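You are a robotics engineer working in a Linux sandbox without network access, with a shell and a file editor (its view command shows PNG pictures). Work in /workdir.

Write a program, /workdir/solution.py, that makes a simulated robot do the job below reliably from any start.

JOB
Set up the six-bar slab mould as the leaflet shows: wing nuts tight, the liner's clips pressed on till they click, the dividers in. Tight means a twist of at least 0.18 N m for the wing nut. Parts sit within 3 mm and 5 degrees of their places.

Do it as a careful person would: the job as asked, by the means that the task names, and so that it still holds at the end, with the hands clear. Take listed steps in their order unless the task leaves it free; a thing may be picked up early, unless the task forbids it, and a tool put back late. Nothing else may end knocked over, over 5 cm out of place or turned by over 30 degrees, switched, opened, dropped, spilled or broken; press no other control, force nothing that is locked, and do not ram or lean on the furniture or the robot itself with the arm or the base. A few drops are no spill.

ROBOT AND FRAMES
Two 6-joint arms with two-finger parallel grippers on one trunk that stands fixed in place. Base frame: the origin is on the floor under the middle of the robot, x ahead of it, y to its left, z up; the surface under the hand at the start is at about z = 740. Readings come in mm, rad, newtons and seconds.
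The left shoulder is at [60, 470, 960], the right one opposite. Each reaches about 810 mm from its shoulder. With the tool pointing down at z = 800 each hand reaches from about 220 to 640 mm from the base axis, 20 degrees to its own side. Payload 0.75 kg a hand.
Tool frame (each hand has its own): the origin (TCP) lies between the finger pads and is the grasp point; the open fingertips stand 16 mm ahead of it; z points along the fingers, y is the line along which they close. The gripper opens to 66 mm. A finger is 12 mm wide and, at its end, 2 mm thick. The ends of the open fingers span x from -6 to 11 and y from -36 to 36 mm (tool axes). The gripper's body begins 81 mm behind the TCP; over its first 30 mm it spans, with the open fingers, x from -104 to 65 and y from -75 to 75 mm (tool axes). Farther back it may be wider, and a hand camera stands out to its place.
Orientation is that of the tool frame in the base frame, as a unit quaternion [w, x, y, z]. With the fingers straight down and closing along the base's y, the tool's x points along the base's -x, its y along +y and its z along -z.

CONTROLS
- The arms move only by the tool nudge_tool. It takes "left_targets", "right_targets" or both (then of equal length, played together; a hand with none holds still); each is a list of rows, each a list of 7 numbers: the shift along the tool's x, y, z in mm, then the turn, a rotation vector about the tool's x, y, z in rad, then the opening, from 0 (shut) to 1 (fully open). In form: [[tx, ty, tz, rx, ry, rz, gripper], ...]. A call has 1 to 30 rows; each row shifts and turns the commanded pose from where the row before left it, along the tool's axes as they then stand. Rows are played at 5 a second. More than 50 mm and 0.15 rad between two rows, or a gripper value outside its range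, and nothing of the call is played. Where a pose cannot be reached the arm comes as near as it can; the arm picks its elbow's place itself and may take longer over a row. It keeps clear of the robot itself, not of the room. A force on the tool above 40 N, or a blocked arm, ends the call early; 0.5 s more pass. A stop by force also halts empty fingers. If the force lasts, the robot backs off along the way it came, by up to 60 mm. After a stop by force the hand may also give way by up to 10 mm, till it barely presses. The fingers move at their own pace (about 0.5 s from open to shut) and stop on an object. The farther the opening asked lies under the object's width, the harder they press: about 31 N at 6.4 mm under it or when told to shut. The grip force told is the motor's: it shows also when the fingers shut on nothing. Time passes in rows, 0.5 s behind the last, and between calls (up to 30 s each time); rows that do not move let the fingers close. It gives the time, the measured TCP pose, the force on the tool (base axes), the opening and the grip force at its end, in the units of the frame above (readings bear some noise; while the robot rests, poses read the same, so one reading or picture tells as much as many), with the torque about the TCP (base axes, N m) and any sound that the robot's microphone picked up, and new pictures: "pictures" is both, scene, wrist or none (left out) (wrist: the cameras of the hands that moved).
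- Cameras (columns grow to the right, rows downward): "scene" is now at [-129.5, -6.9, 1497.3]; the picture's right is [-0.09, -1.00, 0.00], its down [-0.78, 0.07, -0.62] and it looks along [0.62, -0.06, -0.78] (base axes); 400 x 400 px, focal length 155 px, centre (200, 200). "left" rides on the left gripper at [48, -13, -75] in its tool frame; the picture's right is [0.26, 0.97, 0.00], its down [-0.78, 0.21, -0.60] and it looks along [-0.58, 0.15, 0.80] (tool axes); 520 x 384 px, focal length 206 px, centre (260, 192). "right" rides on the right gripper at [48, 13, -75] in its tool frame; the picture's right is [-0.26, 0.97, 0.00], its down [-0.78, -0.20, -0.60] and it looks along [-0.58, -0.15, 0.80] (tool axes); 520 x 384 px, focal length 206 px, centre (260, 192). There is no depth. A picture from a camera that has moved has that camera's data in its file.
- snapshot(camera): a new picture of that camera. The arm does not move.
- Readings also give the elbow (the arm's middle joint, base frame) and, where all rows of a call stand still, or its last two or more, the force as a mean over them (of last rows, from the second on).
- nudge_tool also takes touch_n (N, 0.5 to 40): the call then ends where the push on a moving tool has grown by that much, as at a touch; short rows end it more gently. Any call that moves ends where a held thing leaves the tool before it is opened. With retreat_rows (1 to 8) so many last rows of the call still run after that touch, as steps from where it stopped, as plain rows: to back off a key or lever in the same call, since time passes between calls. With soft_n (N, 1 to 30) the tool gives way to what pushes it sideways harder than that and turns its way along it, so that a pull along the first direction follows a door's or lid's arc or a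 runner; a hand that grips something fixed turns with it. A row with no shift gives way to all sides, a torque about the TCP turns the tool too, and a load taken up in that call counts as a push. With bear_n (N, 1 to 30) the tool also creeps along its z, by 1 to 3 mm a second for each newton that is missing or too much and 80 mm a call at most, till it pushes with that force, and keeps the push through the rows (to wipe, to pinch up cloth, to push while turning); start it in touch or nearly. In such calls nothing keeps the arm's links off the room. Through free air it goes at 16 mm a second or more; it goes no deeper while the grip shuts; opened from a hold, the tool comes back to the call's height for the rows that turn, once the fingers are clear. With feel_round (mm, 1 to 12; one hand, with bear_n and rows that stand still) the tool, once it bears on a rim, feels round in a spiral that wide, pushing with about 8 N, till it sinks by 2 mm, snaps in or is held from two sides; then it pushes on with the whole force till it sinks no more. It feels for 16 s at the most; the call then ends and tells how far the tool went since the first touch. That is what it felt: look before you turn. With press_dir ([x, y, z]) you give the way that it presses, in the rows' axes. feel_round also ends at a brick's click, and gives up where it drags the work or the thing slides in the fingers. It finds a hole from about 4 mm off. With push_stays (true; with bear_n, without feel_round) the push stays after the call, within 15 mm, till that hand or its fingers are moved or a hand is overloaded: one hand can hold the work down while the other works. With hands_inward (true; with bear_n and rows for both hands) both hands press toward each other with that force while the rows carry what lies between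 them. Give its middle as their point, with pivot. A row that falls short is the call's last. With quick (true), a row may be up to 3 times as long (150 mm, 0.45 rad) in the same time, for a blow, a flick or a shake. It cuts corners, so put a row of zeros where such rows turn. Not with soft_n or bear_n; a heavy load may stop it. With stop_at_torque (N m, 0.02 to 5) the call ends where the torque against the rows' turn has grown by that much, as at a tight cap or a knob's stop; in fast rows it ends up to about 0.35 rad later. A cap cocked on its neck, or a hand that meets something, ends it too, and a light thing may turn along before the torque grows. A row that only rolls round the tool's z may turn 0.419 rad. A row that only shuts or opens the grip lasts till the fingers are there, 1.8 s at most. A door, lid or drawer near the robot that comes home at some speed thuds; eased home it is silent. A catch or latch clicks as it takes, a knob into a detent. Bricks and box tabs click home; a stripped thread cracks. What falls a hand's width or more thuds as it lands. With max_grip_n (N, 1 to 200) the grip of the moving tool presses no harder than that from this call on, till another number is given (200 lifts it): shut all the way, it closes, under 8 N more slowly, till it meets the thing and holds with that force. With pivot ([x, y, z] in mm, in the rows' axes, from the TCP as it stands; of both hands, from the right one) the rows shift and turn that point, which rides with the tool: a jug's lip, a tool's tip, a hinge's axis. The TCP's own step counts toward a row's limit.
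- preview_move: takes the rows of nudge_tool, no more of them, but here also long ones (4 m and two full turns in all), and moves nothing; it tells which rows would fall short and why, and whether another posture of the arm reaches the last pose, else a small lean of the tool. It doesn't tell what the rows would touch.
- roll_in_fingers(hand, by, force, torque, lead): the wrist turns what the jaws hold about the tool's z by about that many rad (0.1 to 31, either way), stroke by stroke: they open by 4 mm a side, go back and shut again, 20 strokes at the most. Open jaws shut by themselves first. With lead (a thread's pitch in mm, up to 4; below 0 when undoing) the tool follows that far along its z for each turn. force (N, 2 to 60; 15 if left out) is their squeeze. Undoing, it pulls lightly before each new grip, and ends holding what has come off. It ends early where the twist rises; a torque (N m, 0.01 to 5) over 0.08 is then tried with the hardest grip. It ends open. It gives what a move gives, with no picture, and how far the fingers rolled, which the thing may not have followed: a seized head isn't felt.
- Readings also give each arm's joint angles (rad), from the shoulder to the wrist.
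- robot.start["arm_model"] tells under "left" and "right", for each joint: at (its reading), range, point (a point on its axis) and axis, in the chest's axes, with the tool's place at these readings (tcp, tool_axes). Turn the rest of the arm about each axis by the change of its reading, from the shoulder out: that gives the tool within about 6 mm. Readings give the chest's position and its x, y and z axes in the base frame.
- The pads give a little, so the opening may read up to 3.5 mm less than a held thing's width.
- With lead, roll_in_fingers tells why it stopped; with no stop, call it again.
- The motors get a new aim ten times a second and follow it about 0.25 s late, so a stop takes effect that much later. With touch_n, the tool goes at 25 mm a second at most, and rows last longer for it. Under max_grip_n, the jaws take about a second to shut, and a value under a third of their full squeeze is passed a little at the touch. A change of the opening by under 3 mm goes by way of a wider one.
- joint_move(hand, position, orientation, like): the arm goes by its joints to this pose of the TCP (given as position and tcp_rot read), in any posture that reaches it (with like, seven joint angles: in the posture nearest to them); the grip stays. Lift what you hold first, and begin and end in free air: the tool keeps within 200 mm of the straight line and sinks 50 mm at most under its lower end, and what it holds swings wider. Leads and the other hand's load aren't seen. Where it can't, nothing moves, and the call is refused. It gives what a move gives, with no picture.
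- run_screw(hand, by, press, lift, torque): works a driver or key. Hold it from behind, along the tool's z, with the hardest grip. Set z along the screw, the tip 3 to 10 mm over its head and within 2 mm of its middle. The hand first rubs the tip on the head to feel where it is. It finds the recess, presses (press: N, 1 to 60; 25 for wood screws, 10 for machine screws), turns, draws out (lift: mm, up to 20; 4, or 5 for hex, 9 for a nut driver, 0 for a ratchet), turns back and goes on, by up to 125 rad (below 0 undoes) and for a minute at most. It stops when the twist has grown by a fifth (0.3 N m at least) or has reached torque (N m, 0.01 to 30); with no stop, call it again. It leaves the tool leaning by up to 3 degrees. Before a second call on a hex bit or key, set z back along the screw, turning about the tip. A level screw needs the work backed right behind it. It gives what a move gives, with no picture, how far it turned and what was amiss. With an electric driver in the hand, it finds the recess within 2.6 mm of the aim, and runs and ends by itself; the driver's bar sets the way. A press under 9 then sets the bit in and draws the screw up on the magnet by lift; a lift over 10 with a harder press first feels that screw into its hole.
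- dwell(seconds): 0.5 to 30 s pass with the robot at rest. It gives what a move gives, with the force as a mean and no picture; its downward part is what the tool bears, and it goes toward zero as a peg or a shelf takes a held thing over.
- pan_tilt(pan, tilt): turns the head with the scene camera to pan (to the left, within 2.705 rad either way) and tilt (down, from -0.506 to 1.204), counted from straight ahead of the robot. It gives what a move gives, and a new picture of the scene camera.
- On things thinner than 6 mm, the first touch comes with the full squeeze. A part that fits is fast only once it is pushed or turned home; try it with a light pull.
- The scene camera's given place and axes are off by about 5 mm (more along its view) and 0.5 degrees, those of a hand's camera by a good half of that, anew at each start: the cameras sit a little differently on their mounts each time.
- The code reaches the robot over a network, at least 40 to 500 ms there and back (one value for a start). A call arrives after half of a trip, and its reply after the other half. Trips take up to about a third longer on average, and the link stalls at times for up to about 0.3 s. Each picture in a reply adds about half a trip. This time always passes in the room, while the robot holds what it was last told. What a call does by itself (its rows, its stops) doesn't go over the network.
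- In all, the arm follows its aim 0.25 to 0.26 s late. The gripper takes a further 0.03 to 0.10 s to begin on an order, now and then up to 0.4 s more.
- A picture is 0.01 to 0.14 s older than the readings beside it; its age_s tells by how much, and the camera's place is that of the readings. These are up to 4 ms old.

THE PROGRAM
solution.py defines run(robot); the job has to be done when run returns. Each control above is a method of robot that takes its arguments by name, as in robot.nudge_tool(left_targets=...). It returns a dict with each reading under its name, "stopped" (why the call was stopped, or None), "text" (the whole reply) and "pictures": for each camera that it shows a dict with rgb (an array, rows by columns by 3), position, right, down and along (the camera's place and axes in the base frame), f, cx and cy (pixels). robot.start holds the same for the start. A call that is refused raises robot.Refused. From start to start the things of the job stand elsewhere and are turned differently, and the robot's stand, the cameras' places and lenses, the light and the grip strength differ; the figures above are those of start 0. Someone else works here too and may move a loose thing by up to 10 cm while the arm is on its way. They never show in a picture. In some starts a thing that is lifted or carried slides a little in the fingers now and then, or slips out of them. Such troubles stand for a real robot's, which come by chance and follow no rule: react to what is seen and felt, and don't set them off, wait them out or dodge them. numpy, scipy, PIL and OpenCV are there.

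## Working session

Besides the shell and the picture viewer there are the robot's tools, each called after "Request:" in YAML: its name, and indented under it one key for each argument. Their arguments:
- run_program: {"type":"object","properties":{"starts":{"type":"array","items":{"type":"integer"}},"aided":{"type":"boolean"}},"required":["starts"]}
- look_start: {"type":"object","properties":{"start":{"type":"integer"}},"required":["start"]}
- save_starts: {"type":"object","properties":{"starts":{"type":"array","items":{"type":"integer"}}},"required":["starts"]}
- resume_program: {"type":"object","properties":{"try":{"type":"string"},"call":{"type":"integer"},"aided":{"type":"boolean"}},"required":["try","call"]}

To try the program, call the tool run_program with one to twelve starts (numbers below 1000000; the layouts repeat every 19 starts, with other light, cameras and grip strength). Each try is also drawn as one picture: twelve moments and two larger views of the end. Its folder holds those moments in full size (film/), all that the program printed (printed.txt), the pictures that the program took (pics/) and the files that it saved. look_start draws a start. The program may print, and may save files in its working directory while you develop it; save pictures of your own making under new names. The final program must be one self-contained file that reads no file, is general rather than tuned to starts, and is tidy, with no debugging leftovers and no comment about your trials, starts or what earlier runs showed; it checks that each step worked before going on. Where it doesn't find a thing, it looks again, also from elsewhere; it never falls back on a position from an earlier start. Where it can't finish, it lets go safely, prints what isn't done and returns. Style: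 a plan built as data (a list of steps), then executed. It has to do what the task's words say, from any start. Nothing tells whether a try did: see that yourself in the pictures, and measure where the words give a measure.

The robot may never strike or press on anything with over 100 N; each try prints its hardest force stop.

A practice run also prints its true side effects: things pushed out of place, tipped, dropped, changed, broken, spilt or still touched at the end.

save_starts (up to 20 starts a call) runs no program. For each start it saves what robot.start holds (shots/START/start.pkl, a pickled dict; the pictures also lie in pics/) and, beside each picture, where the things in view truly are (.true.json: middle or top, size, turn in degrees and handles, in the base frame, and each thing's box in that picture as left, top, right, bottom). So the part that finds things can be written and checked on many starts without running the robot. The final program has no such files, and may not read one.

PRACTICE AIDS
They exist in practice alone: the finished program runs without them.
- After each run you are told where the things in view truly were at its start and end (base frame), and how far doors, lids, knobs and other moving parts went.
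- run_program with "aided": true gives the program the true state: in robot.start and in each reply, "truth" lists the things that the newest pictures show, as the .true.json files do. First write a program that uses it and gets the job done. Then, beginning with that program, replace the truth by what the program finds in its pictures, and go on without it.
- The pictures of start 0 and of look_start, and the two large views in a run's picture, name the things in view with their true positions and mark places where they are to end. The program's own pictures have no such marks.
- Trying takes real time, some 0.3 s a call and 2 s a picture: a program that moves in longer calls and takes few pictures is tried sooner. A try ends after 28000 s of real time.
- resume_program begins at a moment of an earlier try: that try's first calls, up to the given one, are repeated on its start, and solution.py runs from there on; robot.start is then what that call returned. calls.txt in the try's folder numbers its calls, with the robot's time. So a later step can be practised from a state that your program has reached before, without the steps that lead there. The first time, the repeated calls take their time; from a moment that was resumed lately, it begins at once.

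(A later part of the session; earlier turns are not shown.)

```bash
cd /workdir; cat src/i_*.py
```

```text
# ---------------------------------------------------------------- handling parts

IN_FINGERS = spread((1.5, 0.3, 1.5), (1.0, 1.5, 0.7))  # of a part just grasped, in the tool's axes
SLIPPED = spread((3.0, 0.1, 3.0), (0.3, 4.0, 0.3))
NUDGED = spread((5, 5, 1), (2, 2, 6))
SETTLING, JAMMED = spread((1, 1, 1.5), 0.7), spread((0.5, 0.5, 6), (2, 2, 0.5))
SEATED, ON_STUD = spread((0.8, 0.8, 0.1), (0.1, 0.1, 0.4)), spread((0.5, 0.5, 0.3), (0.5, 0.5, 10))
TIGHT = 0.42  # N m as read, with the wrist's friction
START_TWIST = 20 * DEGREE
FORK_GAP, FORK_LIFT, HALF_PITCH = 20.0, 24.0, 0.5


def in_part_axes(covariance, place):
    carry = adjoint(inverse(place))
    return carry @ covariance @ carry.T


def foot_points(kind, pose):
    """The corners of the face of a part's box that is lowest in this pose, in the part's axes."""
    corners = np.array(list(product(*zip(kind.shape.low, kind.shape.high))))
    return corners[np.argsort(apply(pose, corners)[:, 2])[:4]]


class Handler(Finder):
    """Takes parts, carries them and lets them go."""

    def __init__(self, robot, world):
        super().__init__(robot, world)
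        self.shunned = []  # grasps that have failed

    def glide(self, arm, tools, step=20.0, **options):
        return self.play(arm, self.straight(arm, tools, step), **options)

    def go_near(self, arm, tool, standoff, **options):
        """Travels to a standoff from which the hand can go straight to a tool pose."""
        return self.travel(arm, arm.solve(standoff, arm.solve(tool)[0])[0], **options)

    def widest(self, arm, tool, least):
        """The widest opening for which there is room: it gives the camera the best view."""
        terrain = Terrain(self.world)
        return FULL_OPENING if terrain.clearance(apply(tool, arm.shape(FULL_OPENING).skin(5)), 2) > 0 else least

    def line_up(self, part, move):
        """Brings the open fingers before a part, and makes sure by sight that it is there."""
        arm, grasp, sightings = move.arm, move.grasp, part.sightings
        standoff = shift(z=-4 - min(part.kind.shape.radius, 24))
        if not part.holder:
            part.slack = about_middle(part.kind, part.pose, NUDGED)
        tool = part.pose @ grasp.pose
        self.go_near(arm, tool, tool @ BACK_OFF, grip=self.widest(arm, tool @ BACK_OFF, grasp.opening), look=True)
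        for _ in range(4):
            if part.misses and not part.holder:
                break
            self.glide(arm, [part.pose @ grasp.pose @ standoff], grip=grasp.opening, look=True)
            miss = to_vector(inverse(part.pose @ grasp.pose) @ arm.tool())
            if abs(miss[1]) + 8 * norm(miss[3:]) < (grasp.opening - grasp.width) / 2 - 0.8 and abs(miss[0]) < 3:
                break
        if part.sightings == sightings or part.misses:
            note('not seen', part.kind.name, part.misses)
            if not part.holder:
                self.world.lose(part)
                raise Trouble('the %s is not where it was' % part.kind.name)

    def take(self, part, move):
        """Grasps a part that stands on the table or is held by the other hand."""
        arm, grasp, giver = move.arm, move.grasp, part.holder
        self.shunned.append(grasp)
        self.line_up(part, move)
        self.glide(arm, [part.pose @ grasp.pose], step=8, push=grasp.push, rest=1)
        miss = to_vector(inverse(arm.tool()) @ part.pose @ grasp.pose)
        if abs(miss[2]) > 6:
            raise Trouble('the fingers do not get round the %s' % part.kind.name)
        self.play(arm, [None], grip=0, rest=2)
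        note('took', part.kind.name, arm.name, 'w', grasp.width, arm.opening, grasp.firm, 'lean', np.degrees(np.arccos(-arm.tool()[2, 2])), miss[:3])
        if part.kind is CLIP and grasp.firm and abs(arm.opening + grasp.width - 59) < 1.5:  # its length and width look alike
            part.place = part.place @ turn(2, np.pi / 2)
            grasp = Grasp(turn(2, -np.pi / 2) @ grasp.pose, arm.opening, grasp.cost)
        if not max(grasp.width - 3.7, grasp.width / 3) < arm.opening < grasp.width + 2:
            self.let_go(arm, grasp.opening)
            part.inspected = False
            raise Trouble('the fingers missed the %s' % part.kind.name)
        place = from_vector(miss * (1, 0, 1, 0, 1, 0)) @ inverse(grasp.pose)
        self.world.put(part, arm.tool() @ place, in_part_axes(IN_FINGERS, place), arm)
        arm.grasp, part.slack = grasp, in_part_axes(2 * SLIPPED, place)
        if giver:
            self.let_go(giver, min(giver.opening + 20, FULL_OPENING))
            self.look(arm)
        else:
            self.glide(arm, [shift(z=rise) @ arm.tool() for rise in (6, 40)], look=True)
        self.shunned.pop()
        if part.misses:
            note('held not seen', part.kind.name)

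    def withdraw(self, arm):
        """Gets a hand, with what it holds, out from among things."""
        if not arm.held and Terrain(self.world).clearance(arm.cloud(arm.joints, 8), 2) < 10:
            self.let_go(arm, min(max(arm.opening, arm.grip) + 6, FULL_OPENING))
        for _ in range(5):
            if Terrain(self.world).clearance(arm.cloud(arm.joints, 8), 2) < 10:
                self.glide(arm, [shift(z=25) @ arm.tool()], step=8)

    def put_away(self, arm):
        """Sets the held part down on a free spot, to be looked for and grasped anew."""
        part = arm.held
        move = Planner(self.world, part).parking()
        if move:
            self.set_down(move)
            self.world.lose(part)

    def recover(self, anew):
        """After a trouble: frees the hands, puts away what they hold if so told, and looks for what is missing."""
        self.world.jolt()
        for arm in 2 * self.world.arms:
            with suppress(Trouble, self.robot.Refused):
                self.withdraw(arm)
        with suppress(Trouble, self.robot.Refused):
            for arm in self.world.arms:
                if anew and arm.held and arm.held.kind not in (LONG_DIVIDER, SHORT_DIVIDER):
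                    self.put_away(arm)
            while self.world.missing:
                part = self.world.missing.pop()
                self.seek(part.kind, part.middle)

    def stand_back(self):
        for arm in self.world.arms:
            with suppress(Trouble, self.robot.Refused):
                if arm.held:
                    self.put_away(arm)
                self.park(arm)

    def let_go(self, arm, opening):
        """Opens the fingers and backs away, rising as it does so if something stands behind the hand."""
        self.play(arm, [None], grip=opening, rest=1)
        tool, terrain = arm.tool(), Terrain(self.world)
        ends = [shift(z=rise) @ tool @ shift(z=-back) for back, rise in ((45, 0), (35, 12), (28, 25))]
        end = max(ends, key=lambda end: min(terrain.hand_clearance(arm, end, opening, 2), 5))
        self.glide(arm, [tool @ shift(z=-8), end])

    def release(self, arm, covariance):
        """Takes the strain off the held part, opens the fingers and backs away."""
        part = arm.held
        self.play(arm, [arm.joints], rest=1)
        self.world.put(part, part.pose, covariance)
        self.let_go(arm, min(arm.opening + 10, FULL_OPENING))

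    def set_down(self, move):
        arm, part = move.arm, move.arm.held
        tool = move.pose @ inverse(part.place)
        self.go_near(arm, tool, shift(z=35) @ tool, look=True)
        tool = move.pose @ inverse(part.place)
        self.glide(arm, [shift(z=8) @ tool, shift(z=-1.5) @ tool], step=8, rest=1)
        self.release(arm, spread((1.5, 1.5, 0.3), (0.5, 0.5, 3)))
        part.place, part.inspected = come_to_rest(part.pose), False

    def hand_over(self, part, move):
        giver = part.holder
        tool = move.pose @ inverse(part.place)
        self.go_near(giver, tool, tool, look=True)
        self.take(part, move)

    def watch(self, arm, target, later):
        """Brings the other hand's camera to see a point from the side, clear of this arm's `later` tool poses."""
        other, terrain = self.world.other(arm), Terrain(self.world)
        joints, cost, directions = self.viewpoints(other, target, (170, 220, 270, 320))
        distances = norm(other.tool(joints)[:, :3, 3] - target)
        cost += 4 * np.abs(directions @ unit(arm.camera()[:3, 3] - target)) + 3 * directions[:, 2] + distances / 40
        body = cKDTree(arm.cloud(np.array([arm.joints] + self.straight(arm, later, 30))).reshape(-1, 3))
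        hand = cKDTree(apply(arm.tool(), arm.shape().skin(12)))
        for index in np.argsort(cost)[:1200]:
            sight = target + np.outer(np.arange(30, 160, 10), directions[index])
            if terrain.clearance(sight, 0) > 0 and self.apart(sight, hand, 18):
                cloud = other.cloud(joints[index], 12, FULL_OPENING)
                if terrain.clearance(cloud, 2) > 12 and self.apart(cloud, body, 45):
                    stops = self.route(other, joints[index])
                    if stops:
                        with suppress(Trouble):
                            self.follow(other, stops, grip=FULL_OPENING, look=True)
                            return other
        return None


class Fitter(Handler):
    """Fits parts into the mould. The methods that carry out a step return its part."""

    def __init__(self, robot, world):
        super().__init__(robot, world)
        self.base = self.guide = world.add(BASE, shift(BASE_X), spread((0.7, 0.7, 0.05), (0.02, 0.02, 0.3)))
        self.base.goal, self.base.seated = np.eye(4), True

    def mould(self):
        """The pose of the base, as the part has it that guides the present one."""
        return settled(self.guide.pose @ inverse(self.guide.goal), 0.0)

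    def find_parts(self, _):
        self.explore()

    def seat_of(self, step):
        *origin, yaw = step.place
        place = self.mould() @ shift(*origin)
        if yaw is None:
            return Seat([place @ turn(2, angle * DEGREE) for angle in range(0, 360, 15)], step.entry, step.early, START_TWIST)
        return Seat([place @ turn(2, yaw * DEGREE) @ twin for twin in step.kind.twins], step.entry, step.early)

    def loose(self, step):
        return [part for part in self.world.parts if part.kind is step.kind and not part.seated]

    def bring(self, step):
        """Gets a part for a step into a hand that can seat it; returns that hand's move."""
        for _ in range(10):
            held = [arm.held for arm in self.world.arms if arm.held]
            seat = apply(self.seat_of(step).goals[0], step.kind.shape.centre)
            stuck = [part for part in self.loose(step) if norm(part.middle - seat) < 40]
            parts = held or stuck or self.loose(step)
            ways = [(Planner(self.world, part, self.shunned).way(self.seat_of(step)), part) for part in parts]
            way, part = min(ways, key=lambda way: way[0][0] if way[0] else 1e3 + way[1].inspected, default=(None, None))
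            if part and part.kind.small and not part.inspected:
                self.inspect(part)
            elif not way:
                if not held:
                    self.explore()
                raise Trouble('no %s can be brought to its place' % step.kind.name)
            else:
                _, take, stop, placing = way
                if not part.holder:
                    self.take(part, take)
                    if stuck:
                        self.withdraw(take.arm)
                elif not stop:
                    return placing
                elif stop.arm is part.holder:
                    self.set_down(stop)
                else:
                    self.hand_over(part, stop)
        raise Trouble('the %s does not get into the right hand' % step.kind.name)

    def misfit(self, part):
        """How far each corner of a part's foot is from its place."""
        goal = self.mould() @ part.goal
        points = foot_points(part.kind, goal)
        return apply(part.pose, points) - apply(goal, points)

    def over_goal(self, arm, height):
        """The tool pose that holds the part `height` above its place."""
        return shift(z=height) @ self.mould() @ arm.held.goal @ inverse(arm.held.place)

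    def align(self, arm, height, watcher, tolerance):
        for _ in range(3):
            self.glide(arm, [self.over_goal(arm, height)], look=True)
            if watcher:
                self.look(watcher)
            misfit = self.misfit(arm.held) - height * Z
            if np.abs(misfit[:, :2]).max() < tolerance:
                break
        note('align', misfit.mean(0), np.abs(misfit).max(0), arm.held.misses)

    def stir(self, arm, height, radius):
        """Rubs the held part round on what bears it, so that it drops into its seat."""
        part, phases = arm.held, np.arange(1, 23) * 0.85
        swing = np.minimum(radius / part.kind.shape.radius, 2 * DEGREE)
        goal, tools = shift(z=height) @ self.mould() @ part.goal, []
        for size, phase in zip(np.minimum(0.4 + phases / 12, 1), phases):
            tools.append(shift(*size * radius * np.array([np.cos(phase), np.sin(phase)])) @ goal
                         @ turn(2, size * swing * np.sin(0.62 * phase)) @ inverse(part.place))
        self.glide(arm, tools + [self.over_goal(arm, height)], rest=1)

    def depth(self, arm, watcher):
        """How high the highest corner of the held part's foot is over its place, by sight."""
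        self.world.loosen(arm.held, in_part_axes(SLIPPED / 4, arm.held.place))
        for eye in filter(None, (arm, watcher)):
            self.look(eye)
        note('depth', self.misfit(arm.held)[[0, 3]], arm.held.misses)
        return self.misfit(arm.held)[:, 2].max()

    def approach(self, step, move):
        """Carries the held part over its place."""
        arm, part = move.arm, move.arm.held
        note('approach', arm.name, 'early', move.early, 'lean', np.degrees(np.arccos(-move.tool[2, 2])), 'cost', move.cost)
        part.goal = inverse(self.mould()) @ move.pose
        self.world.loosen(part, in_part_axes(SLIPPED / 4, part.place))
        self.go_near(arm, self.over_goal(arm, move.early), self.over_goal(arm, step.entry + 20), look=True)

    def second_eye(self, step, move):
        """Has the other hand watch the held part go in, if there is room for it."""
        lowest = self.over_goal(move.arm, move.early)
        target = apply(move.pose, foot_points(step.kind, move.pose)).mean(0) + step.entry * Z
        return self.watch(move.arm, target, [lowest, lowest @ BACK_OFF])

    def enter(self, step, move):
        """Lowers the held part into the mouth of its seat."""
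        arm, watcher = move.arm, None
        self.approach(step, move)
        for attempt in range(5):
            if attempt == (0 if step.kind is LONG_WALL else 1):
                watcher = self.second_eye(step, move)
                note('watcher', bool(watcher))
            self.align(arm, step.entry + 4, watcher, 1.2)
            self.glide(arm, [self.over_goal(arm, step.entry - 6)], step=3, rest=1)
            if self.depth(arm, watcher) < step.entry - 3:
                return
            self.stir(arm, step.entry - 6, 2.0)
            if self.depth(arm, watcher) < step.entry - 3:
                return
        raise Trouble('the %s does not go in' % step.kind.name)

    def height_of(self, part, arm):
        """How far a part that was left in its seat stands proud of it, as a hand sees it; infinite if it is not there."""
        self.world.put(part, self.mould() @ part.goal, about_middle(part.kind, self.mould() @ part.goal, SETTLING))
        part.slack = about_middle(part.kind, part.pose, JAMMED)
        sightings = part.sightings
        if arm:
            self.look(arm)
        if part.sightings == sightings:
            self.circle(part.middle, (200, 250), 35, 2)
        note('left at', self.misfit(part)[[0, 3]], part.misses, truth_of(ROBOT, part.kind, part.middle))
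        part.slack = None
        return np.inf if part.sightings == sightings else np.abs(self.misfit(part)[:, 2]).max()

    def press_down(self, step, part, force):
        """Presses on the higher end of a part with the tips of shut fingers; returns the arm."""
        shape, goal = part.kind.shape, self.mould() @ shift(*step.place[:3]) @ turn(2, step.place[3] * DEGREE)
        slope = part.pose[2, 0] * (part.pose[:3, 0] @ goal[:3, 0])
        spot = goal @ shift(np.clip(20 * slope, -0.5, 0.5) * shape.high[0], 0, LINER_FLOOR if part.kind is LINER else shape.high[2])
        move = Planner(self.world, part).press(spot)
        if move is None:
            raise Trouble('no hand can press on the %s' % part.kind.name)
        arm, proud = move.arm, max(self.misfit(part)[:, 2].max(), 0)
        self.go_near(arm, move.tool, shift(z=proud + 25 + 55 * (part.kind is LINER)) @ move.tool, grip=0, look=True)
        self.glide(arm, [shift(z=proud + 3) @ move.tool, move.tool], step=5)
        self.play(arm, [arm.solve(move.tool, arm.joints)[0]] * 3, push=np.linspace(0, force, 4)[1:], rest=2)
        self.glide(arm, [shift(z=12) @ move.tool, shift(z=40 + 40 * (part.kind is LINER)) @ move.tool])
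        self.play(arm, [None], grip=FULL_OPENING)
        return arm

    def leave(self, step, part, arm):
        """Lets a part go in its seat, and presses on it till it is all the way down and, if it is a clip, has clicked."""
        if part.holder:
            self.release(arm, SETTLING)
        for force in (12, 22, 32, None):
            proud = self.height_of(part, arm)
            if np.isinf(proud):
                self.world.lose(part)
                raise Trouble('the %s is not in its place' % part.kind.name)
            if self.clicked() if part.kind is CLIP else proud < 2.2:
                self.world.put(part, self.mould() @ part.goal, about_middle(part.kind, part.pose, SEATED))
                part.seated = True
                self.world.jolt()
                return part
            if force:
                arm = self.press_down(step, part, force)
        part.jammed = True
        raise Trouble('the %s does not go all the way down' % part.kind.name)

    def clicked(self):
        return self.clicks > sum(part.seated and part.kind is CLIP for part in self.world.parts)

    def fallen_in(self, step):
        """The part that has slipped out of the fingers into the seat of this step, if any has."""
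        for part, goal in product(self.loose(step), self.seat_of(step).goals):
            misfit = apply(part.pose, part.kind.shape.points) - apply(goal, part.kind.shape.points)
            if not part.holder and not part.jammed and np.abs(misfit[:, :2]).max() < 5 and misfit[:, 2].min() < step.entry - 6:
                part.goal = inverse(self.mould()) @ goal
                return part
        return None

    def insert(self, step):
        self.guide = next((part for part in self.world.parts if part.seated and part.kind is step.guide), self.base)
        part = self.fallen_in(step)
        if part:
            return self.leave(step, part, None)
        move = self.bring(step)
        self.enter(step, move)
        if step.kind is CLIP:
            self.snap_on(move.arm)
        else:
            self.glide(move.arm, [self.over_goal(move.arm, move.early - 1)], step=8, rest=1)
            note('down', self.misfit(move.arm.held)[[0, 3]])
        return self.leave(step, move.arm.held, move.arm)

    def snap_on(self, arm):
        """Presses the held clip down, harder each time, till it clicks."""
        self.align(arm, 6, None, 1.2)
        for force in (8, 16, 24):
            if not self.clicked():
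                self.glide(arm, [self.over_goal(arm, 0)], step=4, push=force, rest=2)
                note('press', force, self.misfit(arm.held)[[0, 3]], self.clicked(), np.array(ROBOT.last[arm.name + '_force']), truth_of(ROBOT, CLIP, arm.held.middle))

    def start_nut(self, step):
        """Turns a nut on the tip of its stud, till a light pull shows that the thread has caught."""
        self.guide = self.base
        move = self.bring(step)
        arm, nut, watcher = move.arm, move.arm.held, None
        self.approach(step, move)
        first, last = (nut.goal @ turn(2, s * START_TWIST) for s in BOTH)
        for attempt in range(5):
            if attempt == 1:
                watcher = self.second_eye(step, move)
            nut.goal = first
            self.align(arm, step.entry + 3, watcher, 0.9)
            self.glide(arm, [self.over_goal(arm, step.entry - 1)], step=2, rest=1)
            nut.goal = last
            self.glide(arm, [self.over_goal(arm, step.entry - 1)], push=6, rest=1)
            pressed = nut.middle[2]
            self.glide(arm, [self.over_goal(arm, step.entry + 6)], step=2, rest=1)
            note('pull', nut.middle[2] - pressed, pressed)
            if nut.middle[2] - pressed < 4:
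                self.glide(arm, [self.over_goal(arm, step.entry - 1)], step=4)
                self.release(arm, ON_STUD)
                nut.place, nut.seated = shift(z=step.entry - 2) @ self.mould() @ nut.goal, True
                return nut
            self.world.loosen(nut, in_part_axes(SLIPPED, nut.place))
        raise Trouble('the thread of the wing nut does not catch')

    def fork(self, arm, seat, lean, height, back=0.0):
        """The posture with the open fingers to both sides of the hub of a nut that is `height` above its seat."""
        away = seat - arm.base[:3, 3]
        tips, wings = max(height + 2, 2 + 13.7 * np.sin(lean)), height + 11
        tool = (frame(None, seat + wings * Z) @ turn(2, np.arctan2(away[1], away[0])) @ turn(1, np.pi - lean)
                @ shift(z=(wings - tips) / np.cos(lean) - 16 - back))
        return arm.solve(tool)

    def see_nut(self, nut, views):
        """Finds by sight how a nut sits on its stud; returns its pose."""
        for _ in range(2):
            seat, others = self.mould() @ nut.goal, self.world.things([nut])
            fits = [fit_shape(views, NUT.shape, shift(z=height) @ seat @ turn(2, yaw * DEGREE), spread((1, 1, 2), (1, 1, 12)), others)
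                    for yaw in range(0, 180, 30) for height in (1, 5)]
            fit = max(filter(None, fits), key=lambda fit: fit.share, default=None)
            note('nut', fit and fit.share * 100, fit and fit.count, fit and fit.pose[:3, 3] - seat[:3, 3], fit and heading(fit.pose) / DEGREE, truth_of(ROBOT, NUT, nut.middle))
            if fit and fit.share > 0.6:
                return fit.pose
            views = self.circle(nut.middle, (130, 170), 35, 2)
        self.world.lose(nut)
        raise Trouble('the wing nut does not show on its stud')

    def wring(self, arm):
        """Rolls the wrist on in small steps; tells whether the twist has become that of a tight nut."""
        joints = arm.joints
        for step in range(1, 9):
            with suppress(Trouble):  # the wings prise at the fingers, which can pass for a grip being lost
                self.play(arm, [joints - np.eye(6)[5] * arm.side * 0.1 * step], rest=2)
            note('wring', arm.twist * 100, arm.joints[5] / DEGREE)
            if abs(arm.twist) > TIGHT:
                return True
        return False

    def run_down(self, arm, nut, lean):
        """Turns a nut by half turns, with the fingers as a fork round its hub, till the twist rises."""
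        def rolled(joints, rolls):
            return [np.r_[joints[:5] + bias, arm.side * roll * DEGREE] for roll in rolls]
        seat, bias, back = apply(self.mould(), nut.goal[:3, 3]), np.zeros(5), []
        high = self.fork(arm, seat, lean, 6, FORK_LIFT)[0]
        begin = min(range(-60, 120, 3), key=lambda roll: abs(np.sin(heading(arm.tool(rolled(high, [roll])[0])) - heading(nut.pose))))
        self.travel(arm, rolled(high, [begin])[0], grip=FORK_GAP)
        for _ in range(int((nut.pose[2, 3] - seat[2]) / HALF_PITCH) + 6):
            height = nut.pose[2, 3] - seat[2]
            low, middle, high = (self.fork(arm, seat, lean, height, lift)[0] for lift in (0, FORK_LIFT / 2, FORK_LIFT))
            self.play(arm, back + rolled(middle, [begin]) + rolled(low, [begin]), grip=FORK_GAP, rest=1)
            short = arm.tool()[:3, 3] - arm.tool(low)[:3, 3]
            if short[2] > 7:
                raise Trouble('the fingers do not get round the wing nut')
            bias = np.clip(bias + 0.5 * (low - arm.joints)[:5], -0.015, 0.015)
            arm.grip = 14.5 + 5.5 * np.sin(lean)
            stopped = self.roll(arm, arm.side * -113 * DEGREE, 0.41 if height > 1.2 else 0.2, 0.3)
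            note('stroke', float(height), arm.twist * 100, stopped, arm.joints[5] / DEGREE, short, arm.tool()[:3, 3] - arm.tool(low)[:3, 3])
            if stopped or abs(arm.twist) > 0.25:
                return
            back, begin = rolled(low, (-90, -68)) + rolled(middle, [-68]) + rolled(high, np.linspace(-68, 112, 9)), 112
            nut.place = shift(z=-min(height, HALF_PITCH)) @ nut.place
        raise Trouble('the wing nut does not come down')

    def tighten(self, step):
        self.guide, seat = self.base, apply(self.base.pose, step.place[:3])
        nut = min((part for part in self.world.parts if part.kind is NUT and part.seated), key=lambda part: norm(part.middle - seat))
        arm, lean = min(product(self.world.arms, np.arange(0, 40, 2) * DEGREE),
                        key=lambda choice: self.fork(choice[0], seat, choice[1], 3)[1] + (choice[1] / (14 * DEGREE)) ** 2)
        above, level = self.fork(arm, seat, lean, 6, FORK_LIFT + 10)[0], nut.pose[2, 3]
        note('fork', arm.name, lean / DEGREE)
        view = self.travel(arm, np.r_[above[:5], 0], grip=FULL_OPENING, look=True)
        self.world.put(nut, settled(self.see_nut(nut, [view]), level), ON_STUD)
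        self.run_down(arm, nut, lean)
        tight = self.wring(arm)
        self.let_go(arm, FORK_GAP + 10)
        self.world.jolt()
        pose = self.see_nut(nut, self.circle(nut.middle, (130, 170), 60, 1))
        self.world.put(nut, settled(pose, np.clip(pose[2, 3], seat[2], seat[2] + 6)), ON_STUD)
        if not tight or pose[2, 3] > seat[2] + 4:
            raise Trouble('the wing nut is not tight yet')
        return nut

    def review(self, _):
        """Looks at the finished mould."""
        self.guide = self.base
        self.circle(self.base.middle, (260, 300), 25, 2)
        for part in self.world.parts:
            if part.seated:
                note('review', part.kind.name, np.abs(self.misfit(part)).max(0), part.misses, truth_of(ROBOT, part.kind, part.middle))
```

```bash
cd /workdir; cat src/j_*.py; cat dev/harness.py dev/full.py dev/state.py dev/draw.py; cat build.py ed.py
```

```text
# ---------------------------------------------------------------- the job

@dataclass(eq=False)
class Step:
    """Something to do. For a part it tells the place on the base: x, y, z and turn; see Seat for `entry` and `early`."""
    name: str
    action: callable
    kind: Kind = None
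    place: tuple = None
    entry: float = 0.0
    early: float = 0.0
    guide: Kind = None  # the seated part that it goes into, if that has play on the base


FAR, NEAR, LEFT, RIGHT = 1, -1, 1, -1
CORNERS = {'near left': (NEAR, LEFT), 'near right': (NEAR, RIGHT), 'far left': (FAR, LEFT), 'far right': (FAR, RIGHT)}
CLIP_X, CLIP_Y, DIVIDER_FOOT = 71.5, 62.0, BASE_TOP + LINER_FLOOR
ATTEMPTS = 8

PLAN = [
    Step('find the parts', Fitter.find_parts),
    Step('put on the far long wall', Fitter.insert, LONG_WALL, (FAR * STUD_X, 0, BASE_TOP, 90), 70, 55),
    Step('put on the near long wall', Fitter.insert, LONG_WALL, (NEAR * STUD_X, 0, BASE_TOP, -90), 70, 55),
    Step('put in the right end wall', Fitter.insert, END_WALL, (0, RIGHT * GROOVE_Y, BASE_TOP, 0), 62, 30),
    Step('put in the left end wall', Fitter.insert, END_WALL, (0, LEFT * GROOVE_Y, BASE_TOP, 0), 62, 30),
    *[Step('%s the %s wing nut' % (verb, corner), action, NUT, (x * STUD_X, y * STUD_Y, WALL_TOP, None), 8, 7)
      for corner, (x, y) in CORNERS.items() for verb, action in (('start', Fitter.start_nut), ('tighten', Fitter.tighten))],
    Step('put in the liner', Fitter.insert, LINER, (0, 0, BASE_TOP, 90), 62, 35),
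    *[Step('press on the %s clip' % corner, Fitter.insert, CLIP, (x * CLIP_X, y * CLIP_Y, WALL_TOP - 15.5, 90), 15.5)
      for corner, (x, y) in reversed(CORNERS.items())],
    Step('put in the long divider', Fitter.insert, LONG_DIVIDER, (0, 0, DIVIDER_FOOT, 90), 58, 20, LINER),
    Step('put in the left short divider', Fitter.insert, SHORT_DIVIDER, (0, LEFT * 30, DIVIDER_FOOT, 0), 58, 20, LONG_DIVIDER),
    Step('put in the right short divider', Fitter.insert, SHORT_DIVIDER, (0, RIGHT * 30, DIVIDER_FOOT, 0), 58, 20, LONG_DIVIDER),
    Step('check the mould', Fitter.review),
]


def run(robot):
    fitter = Fitter(robot, World(robot.start, find_board(robot.start['pictures']['scene'])))
    results, attempts = {}, Counter()

    def undone():
        return [step for step in PLAN if step not in results or results[step] and not results[step].seated]

    while undone() and attempts[undone()[0]] < ATTEMPTS:
        step = undone()[0]
        attempts[step] += 1
        try:
            results[step] = step.action(fitter, step)
        except (Trouble, robot.Refused, ValueError) as trouble:
            print('%s: %s' % (step.name, trouble))
            fitter.recover(anew=attempts[step] % 2 == 0)
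    fitter.stand_back()
    print('Not done: %s.' % ', '.join(step.name for step in undone()) if undone() else 'The mould is set up.')
import pickle, time, os, sys, traceback
np.set_printoptions(precision=2, suppress=True, linewidth=220)
LOG = open("log.txt", "a", buffering=1)
import builtins
def say(*a): builtins.print(*a, file=LOG)
class Rec:
    """dev wrapper: counts calls, keeps replies"""
    def __init__(s, robot, calls=0, keep=False):
        s._r = robot; s.start = robot.start; s.Refused = robot.Refused; s.calls = calls; s.keep = keep; s.log = []; s.last = robot.start
        s.truth = robot.start.get('truth'); s.lastname = None; s.info = {}; s.pics = 0; s.time = robot.start.get('time', 0)
    def __getattr__(s, name):
        f = getattr(s._r, name)
        def call(**kw):
            r = f(**kw); s.calls += 1; s.lastname = name; s.time = r.get('time', s.time); s.pics += len(r.get('pictures') or {})
            if 'left_position' in r: s.last = r; s.moved = s.calls
            if r.get('truth'): s.truth = r['truth']
            if s.keep: s.log.append((name, kw, r))
            L = [l for l in r.get('text', '').split('\n') if l.strip() and not l.startswith(('time:', 'left_', 'right_', 'chest', 'head pan', 'left joints allow', 'right joints allow', 'truth', 'picture'))]
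            if L and name != 'snapshot': say('   !!', s.calls, name, ' | '.join(L)[:400])
            return r
        return call
_run = run
def print(*a):
    say('TROUBLE' if ': ' in a[0] and not a[0].startswith('Not') else 'END', *a)
    if not ': ' in a[0] or a[0].startswith('Not'): sys.stdout.write('%s t=%.0f troubles=%d\n' % (a[0][:150], ROBOT.time, TR[0]))
    else: TR[0] += 1
TR = [0]
def run(robot):
    global ROBOT
    ROBOT = robot = Rec(robot); spy()
    def wrap(f):
        def g(fitter, step):
            say('STEP', step.name, '[%d %.0fs cpu %.0f]' % (robot.calls, robot.time, time.process_time()))
            with open('state_%03d.pkl' % robot.calls, 'wb') as o: P(o).dump((fitter.world, robot.calls, step.name, {}))
            TRIED[step] += 1
            if TRIED[step] > GIVE_UP:
                say('GIVEN UP', step.name); sys.stdout.write('gave up %s\n' % step.name); fitter.stand_back(); return None
            try: return f(fitter, step)
            except ValueError: say(traceback.format_exc()); raise
        return g
    for step in PLAN: step.action = wrap(step.action)
    PLAN[:] = [s for i, s in enumerate(PLAN) if i not in SKIP.get(startno(), SKIP.get(None, ()))]
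    try: _run(robot)
    except Exception: say(traceback.format_exc()); sys.stdout.write('crashed\n')
SKIP = eval(open('/workdir/skip.txt').read())
GIVE_UP, TRIED = 4, Counter()
import io, hashlib
KINDLIST = [BOARD, BASE, EMPTY_NEST, LONG_WALL, END_WALL, NUT, LINER, CLIP, LONG_DIVIDER, SHORT_DIVIDER]
CLASSES = dict(World=World, Arm=Arm, Part=Part, Grasp=Grasp)
class P(pickle.Pickler):
    def persistent_id(s, o):
        if isinstance(o, Kind): return ('k', KINDLIST.index(o))
        if isinstance(o, type) and o in CLASSES.values(): return ('c', o.__name__)
class U(pickle.Unpickler):
    def persistent_load(s, p): return KINDLIST[p[1]] if p[0] == 'k' else CLASSES[p[1]]
import glob
def startno(): return int(os.getcwd().split('start')[-1].split('_')[0])
def checkpoint(robot, world, label, extra=None):
    os.makedirs('/workdir/states', exist_ok=True); r = robot.last
    name = '/workdir/states/%d_%.1f_%s.pkl' % (startno(), r['time'], '_'.join('%.1f' % v for v in list(r['left_position']) + list(r['right_position'])))
    with open(name, 'wb') as f: P(f).dump((world, robot.moved, extra, robot.info))
    say('CHECKPOINT', label, 'call', robot.moved, 't %.0f' % robot.time)
def restore(robot):
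    r = robot.start; here = np.r_[r['time'], r['left_position'], r['right_position']]
    F = sorted(glob.glob('/workdir/states/%d_*.pkl' % startno()), key=lambda f: norm(np.array(os.path.basename(f)[:-4].split('_')[1:], float) - here))
    say('restored', F[0], here)
    world, robot.calls, extra, robot.info = U(open(F[0], 'rb')).load(); return world, extra
BOARDS = [(482,-80),(532,-30),(482,20),(532,-30),(432,-30),(482,20),(482,20),(532,20),(482,20),(482,20),(532,20),(482,20),(432,-30),(482,20),(482,-30),(432,70),(482,-30),(482,-80),(482,20)]
KINDS = {'long wall':LONG_WALL,'end wall':END_WALL,'small liner':LINER,'long divider':LONG_DIVIDER,'short divider':SHORT_DIVIDER,'wing nut':NUT,'liner clip':CLIP,'mould base':BASE}
def layout(): return int(os.getcwd().split('start')[-1].split('_')[0]) % 19
def truth_of(robot, kind, near):
    ts = [(np.array(t['centre']) - [*BOARDS[layout()], 749], t['yaw'], t['tilt']) for t in robot.truth or [] if KINDS.get(t['name']) is kind]
    return min(ts, key=lambda t: norm(t[0] - near), default=None)
def add_truth(world):
    for t in pickle.load(open('/workdir/truth.pkl', 'rb'))[layout()]:
        k = KINDS.get(t['name'])
        if k and k is not BASE:
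            T = frame(None, t['c']) @ turn(2, t['yaw'] * DEGREE) @ frame(None, -k.shape.centre)
            if k is LONG_WALL and t['tilt'] > 80: T = frame(None, t['c']) @ turn(2, t['yaw'] * DEGREE) @ turn(0, np.pi / 2) @ shift(z=-31)
            world.add(k, T, spread((1.5, 1.5, 1), (1 + t['tilt'] % 90 * .7,) * 2 + (2,)))
ROBOT = None
def note(*a, trim=False):
    say('  [%d %.0fs]' % (ROBOT.calls, ROBOT.time), *[' '.join(str(np.round(x, 2 if np.shape(x) == (6,) else 1)).split()) if isinstance(x, (np.ndarray, float)) else x for x in a])
SHOTS = [0]
def spy(on=True):
    """saves an overlay of every absorbed view"""
    ab = World.absorb
    def absorb(s, arm, picture):
        v = ab(s, arm, picture); os.makedirs('o', exist_ok=True); SHOTS[0] += 1
        pickle.dump((ROBOT.calls, arm.name, v.camera, v.focal, np.median(arm.tints, 0), np.packbits(v.hidden > 0), [(KINDLIST.index(p.kind), p.pose, p.holder and p.holder.name, p.goal is not None) for p in [s.board] + s.parts], arm.tool(), arm.opening), open('views.pkl', 'ab'))
        cv2.imwrite('o/%03d_%s.jpg' % (ROBOT.calls, arm.name), draw(v, s.things(), 2, mask=False)); return v
    World.absorb = absorb
    op = Mover.play
    def play(s, arm, path, *a, **k):
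        q0 = arm.joints
        try: return op(s, arm, path, *a, **k)
        finally:
            t = [p for p in path if p is not None]
            if t:
                e = arm.joints - t[-1]
                pickle.dump((arm.name, ROBOT.calls, q0, np.array(t), arm.aim, arm.joints, arm.weight(t[-1]), arm.held and arm.held.kind.name, sys._getframe(2).f_code.co_name), open('plays.pkl', 'ab'))
                if VERBOSE or np.abs(e).max() > 0.04: say('      play', ROBOT.calls, arm.name, len(path), 'e', (e * 1e3).round(0), 'w %.1f' % arm.opening, *((t[-1],) if np.abs(e).max() > 0.06 else ()))
    Mover.play = play
VERBOSE = 0
def draw(view, things, scale=2, crop=None, mask=True):
    im = np.clip(view.rgb, 0, 255).astype(np.uint8)[:, :, ::-1].copy()
    if mask: im[view.hidden > 0] = im[view.hidden > 0] // 2 + np.array([30, 0, 0], np.uint8)
    im = cv2.resize(im, None, fx=scale, fy=scale, interpolation=cv2.INTER_CUBIC)
    for i, (shape, pose) in enumerate(things):
        e = Edges(view, shape, pose, things[:i] + things[i + 1:])
        if not e.count: continue
        sc, off, hid = e.search(3); f = (sc * np.exp(-.5 * (off / .6) ** 2)).sum(1)
        for u, w, h in zip(e.pixels, f, hid[:, 6]):
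            if not h: cv2.circle(im, tuple(int(v) for v in ((u + .5) * scale - .5) * 16), 13, (0, 255, 0) if w > .3 else (0, 255, 255) if w > .12 else (255, 0, 255), -1, cv2.LINE_AA, 4)
    if crop is not None:
        c, r = crop; c = np.clip(np.array(c), r, view.size - r); x0, y0 = ((c - r) * scale).astype(int); im = im[y0:y0 + int(2 * r * scale), x0:x0 + int(2 * r * scale)]
    return im[::-1, ::-1].copy()
import sys,glob
src=''.join(open(f).read() for f in sorted(glob.glob('/workdir/src/*.py')))
open('/workdir/prog.py','w').write(src)
if len(sys.argv)>1:
    tail='' if sys.argv[1]=='final' else '\n\n'+''.join(open('/workdir/dev/%s.py'%n).read() for n in ('harness','draw','state'))+'\n'+open('/workdir/dev/%s.py'%sys.argv[1]).read()
    open('/workdir/solution.py','w').write(src+tail)
import re
def rep(f,a,b,n=1):
    p='/workdir/'+f if '/' in f else [g for g in __import__('glob').glob('/workdir/src/'+f+'*.py')][0]
    s=open(p).read(); assert s.count(a)>=1,('missing',a[:80]); assert n!=1 or s.count(a)==1,('many',a[:80]); open(p,'w').write(s.replace(a,b))
def redef(f,name,new):
    """replace a def/class (by its indent) with new text"""
    p='/workdir/'+f if '/' in f else [g for g in __import__('glob').glob('/workdir/src/'+f+'*.py')][0]
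    L=open(p).read().split('\n'); I=[i for i,l in enumerate(L) if re.match(r'\s*(def|class) '+name+r'\b',l)]; assert len(I)==1,(name,I)
    i=I[0]; ind=len(L[i])-len(L[i].lstrip()); j=i+1
    while j<len(L) and (not L[j].strip() or len(L[j])-len(L[j].lstrip())>ind): j+=1
    while not L[j-1].strip(): j-=1
    if not new.strip():
        while j<len(L) and not L[j].strip(): j+=1
    L[i:j]=new.strip('\n').split('\n') if new.strip() else []; open(p,'w').write('\n'.join(L))
def add(f,new):
    p='/workdir/'+f if '/' in f else [g for g in __import__('glob').glob('/workdir/src/'+f+'*.py')][0]
    open(p,'a').write(new)
```

```bash
cd /workdir; nproc; free -g | head -2; ls runs | tail -8; for d in runs/038*; do echo $d; grep 'STEP\|TROUBLE\|END\|GIVEN' $d/log.txt | cut -c1-150; ls $d/o | wc -l; done
```

```text
2
               total        used        free      shared  buff/cache   available
Mem:               3           0           3           0           0           3
034_start2
035_start15
035_start2
036_start15
036_start9
037_start15
038_start15
038_start9
runs/038_start15
STEP find the parts [0 0s cpu 0]
STEP put on the far long wall [24 70s cpu 18]
TROUBLE put on the far long wall: the long wall slipped out of the fingers
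STEP put on the far long wall [43 135s cpu 33]
TROUBLE put on the far long wall: the fingers do not get round the long wall
STEP put on the far long wall [49 153s cpu 37]
38
runs/038_start9
STEP find the parts [0 0s cpu 0]
STEP put on the far long wall [24 73s cpu 17]
STEP put on the near long wall [53 150s cpu 28]
STEP put in the right end wall [71 191s cpu 36]
STEP put in the left end wall [107 272s cpu 50]
STEP start the near left wing nut [142 334s cpu 59]
STEP tighten the near left wing nut [160 380s cpu 71]
TROUBLE tighten the near left wing nut: the fingers do not get round the wing nut
STEP tighten the near left wing nut [183 451s cpu 72]
STEP start the near right wing nut [198 496s cpu 73]
TROUBLE start the near right wing nut: the wing nut slipped out of the fingers
STEP start the near right wing nut [210 534s cpu 81]
STEP tighten the near right wing nut [228 583s cpu 92]
STEP start the far left wing nut [263 697s cpu 94]
TROUBLE start the far left wing nut: the fingers missed the wing nut
STEP start the far left wing nut [271 721s cpu 100]
TROUBLE start the far left wing nut: the fingers missed the wing nut
STEP start the far left wing nut [279 744s cpu 107]
TROUBLE start the far left wing nut: the fingers missed the wing nut
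STEP start the far left wing nut [287 766s cpu 114]
TROUBLE start the far left wing nut: the fingers missed the wing nut
STEP start the far left wing nut [309 823s cpu 127]
GIVEN UP start the far left wing nut
STEP tighten the far left wing nut [311 830s cpu 127]
STEP start the far right wing nut [324 860s cpu 129]
STEP tighten the far right wing nut [355 939s cpu 141]
TROUBLE tighten the far right wing nut: the right arm was stopped: stopped (right hand): the held thing left the tool; the commanded pose is now the m
STEP tighten the far right wing nut [387 1047s cpu 142]
TROUBLE tighten the far right wing nut: the right arm was stopped: stopped in row 3 (right hand): the held thing left the tool; the commanded pose is 
STEP tighten the far right wing nut [400 1069s cpu 143]
STEP put in the liner [410 1089s cpu 144]
STEP press on the far right clip [426 1121s cpu 149]
STEP press on the far left clip [446 1179s cpu 167]
TROUBLE press on the far left clip: the clip does not go all the way down
STEP press on the far left clip [487 1270s cpu 181]
STEP press on the near right clip [535 1349s cpu 190]
TROUBLE press on the near right clip: the fingers missed the clip
STEP press on the near right clip [541 1362s cpu 192]
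STEP press on the near left clip [559 1402s cpu 200]
STEP put in the long divider [577 1439s cpu 205]
STEP put in the left short divider [593 1475s cpu 211]
STEP put in the right short divider [608 1509s cpu 216]
STEP check the mould [622 1536s cpu 220]
END The mould is set up.
275
```

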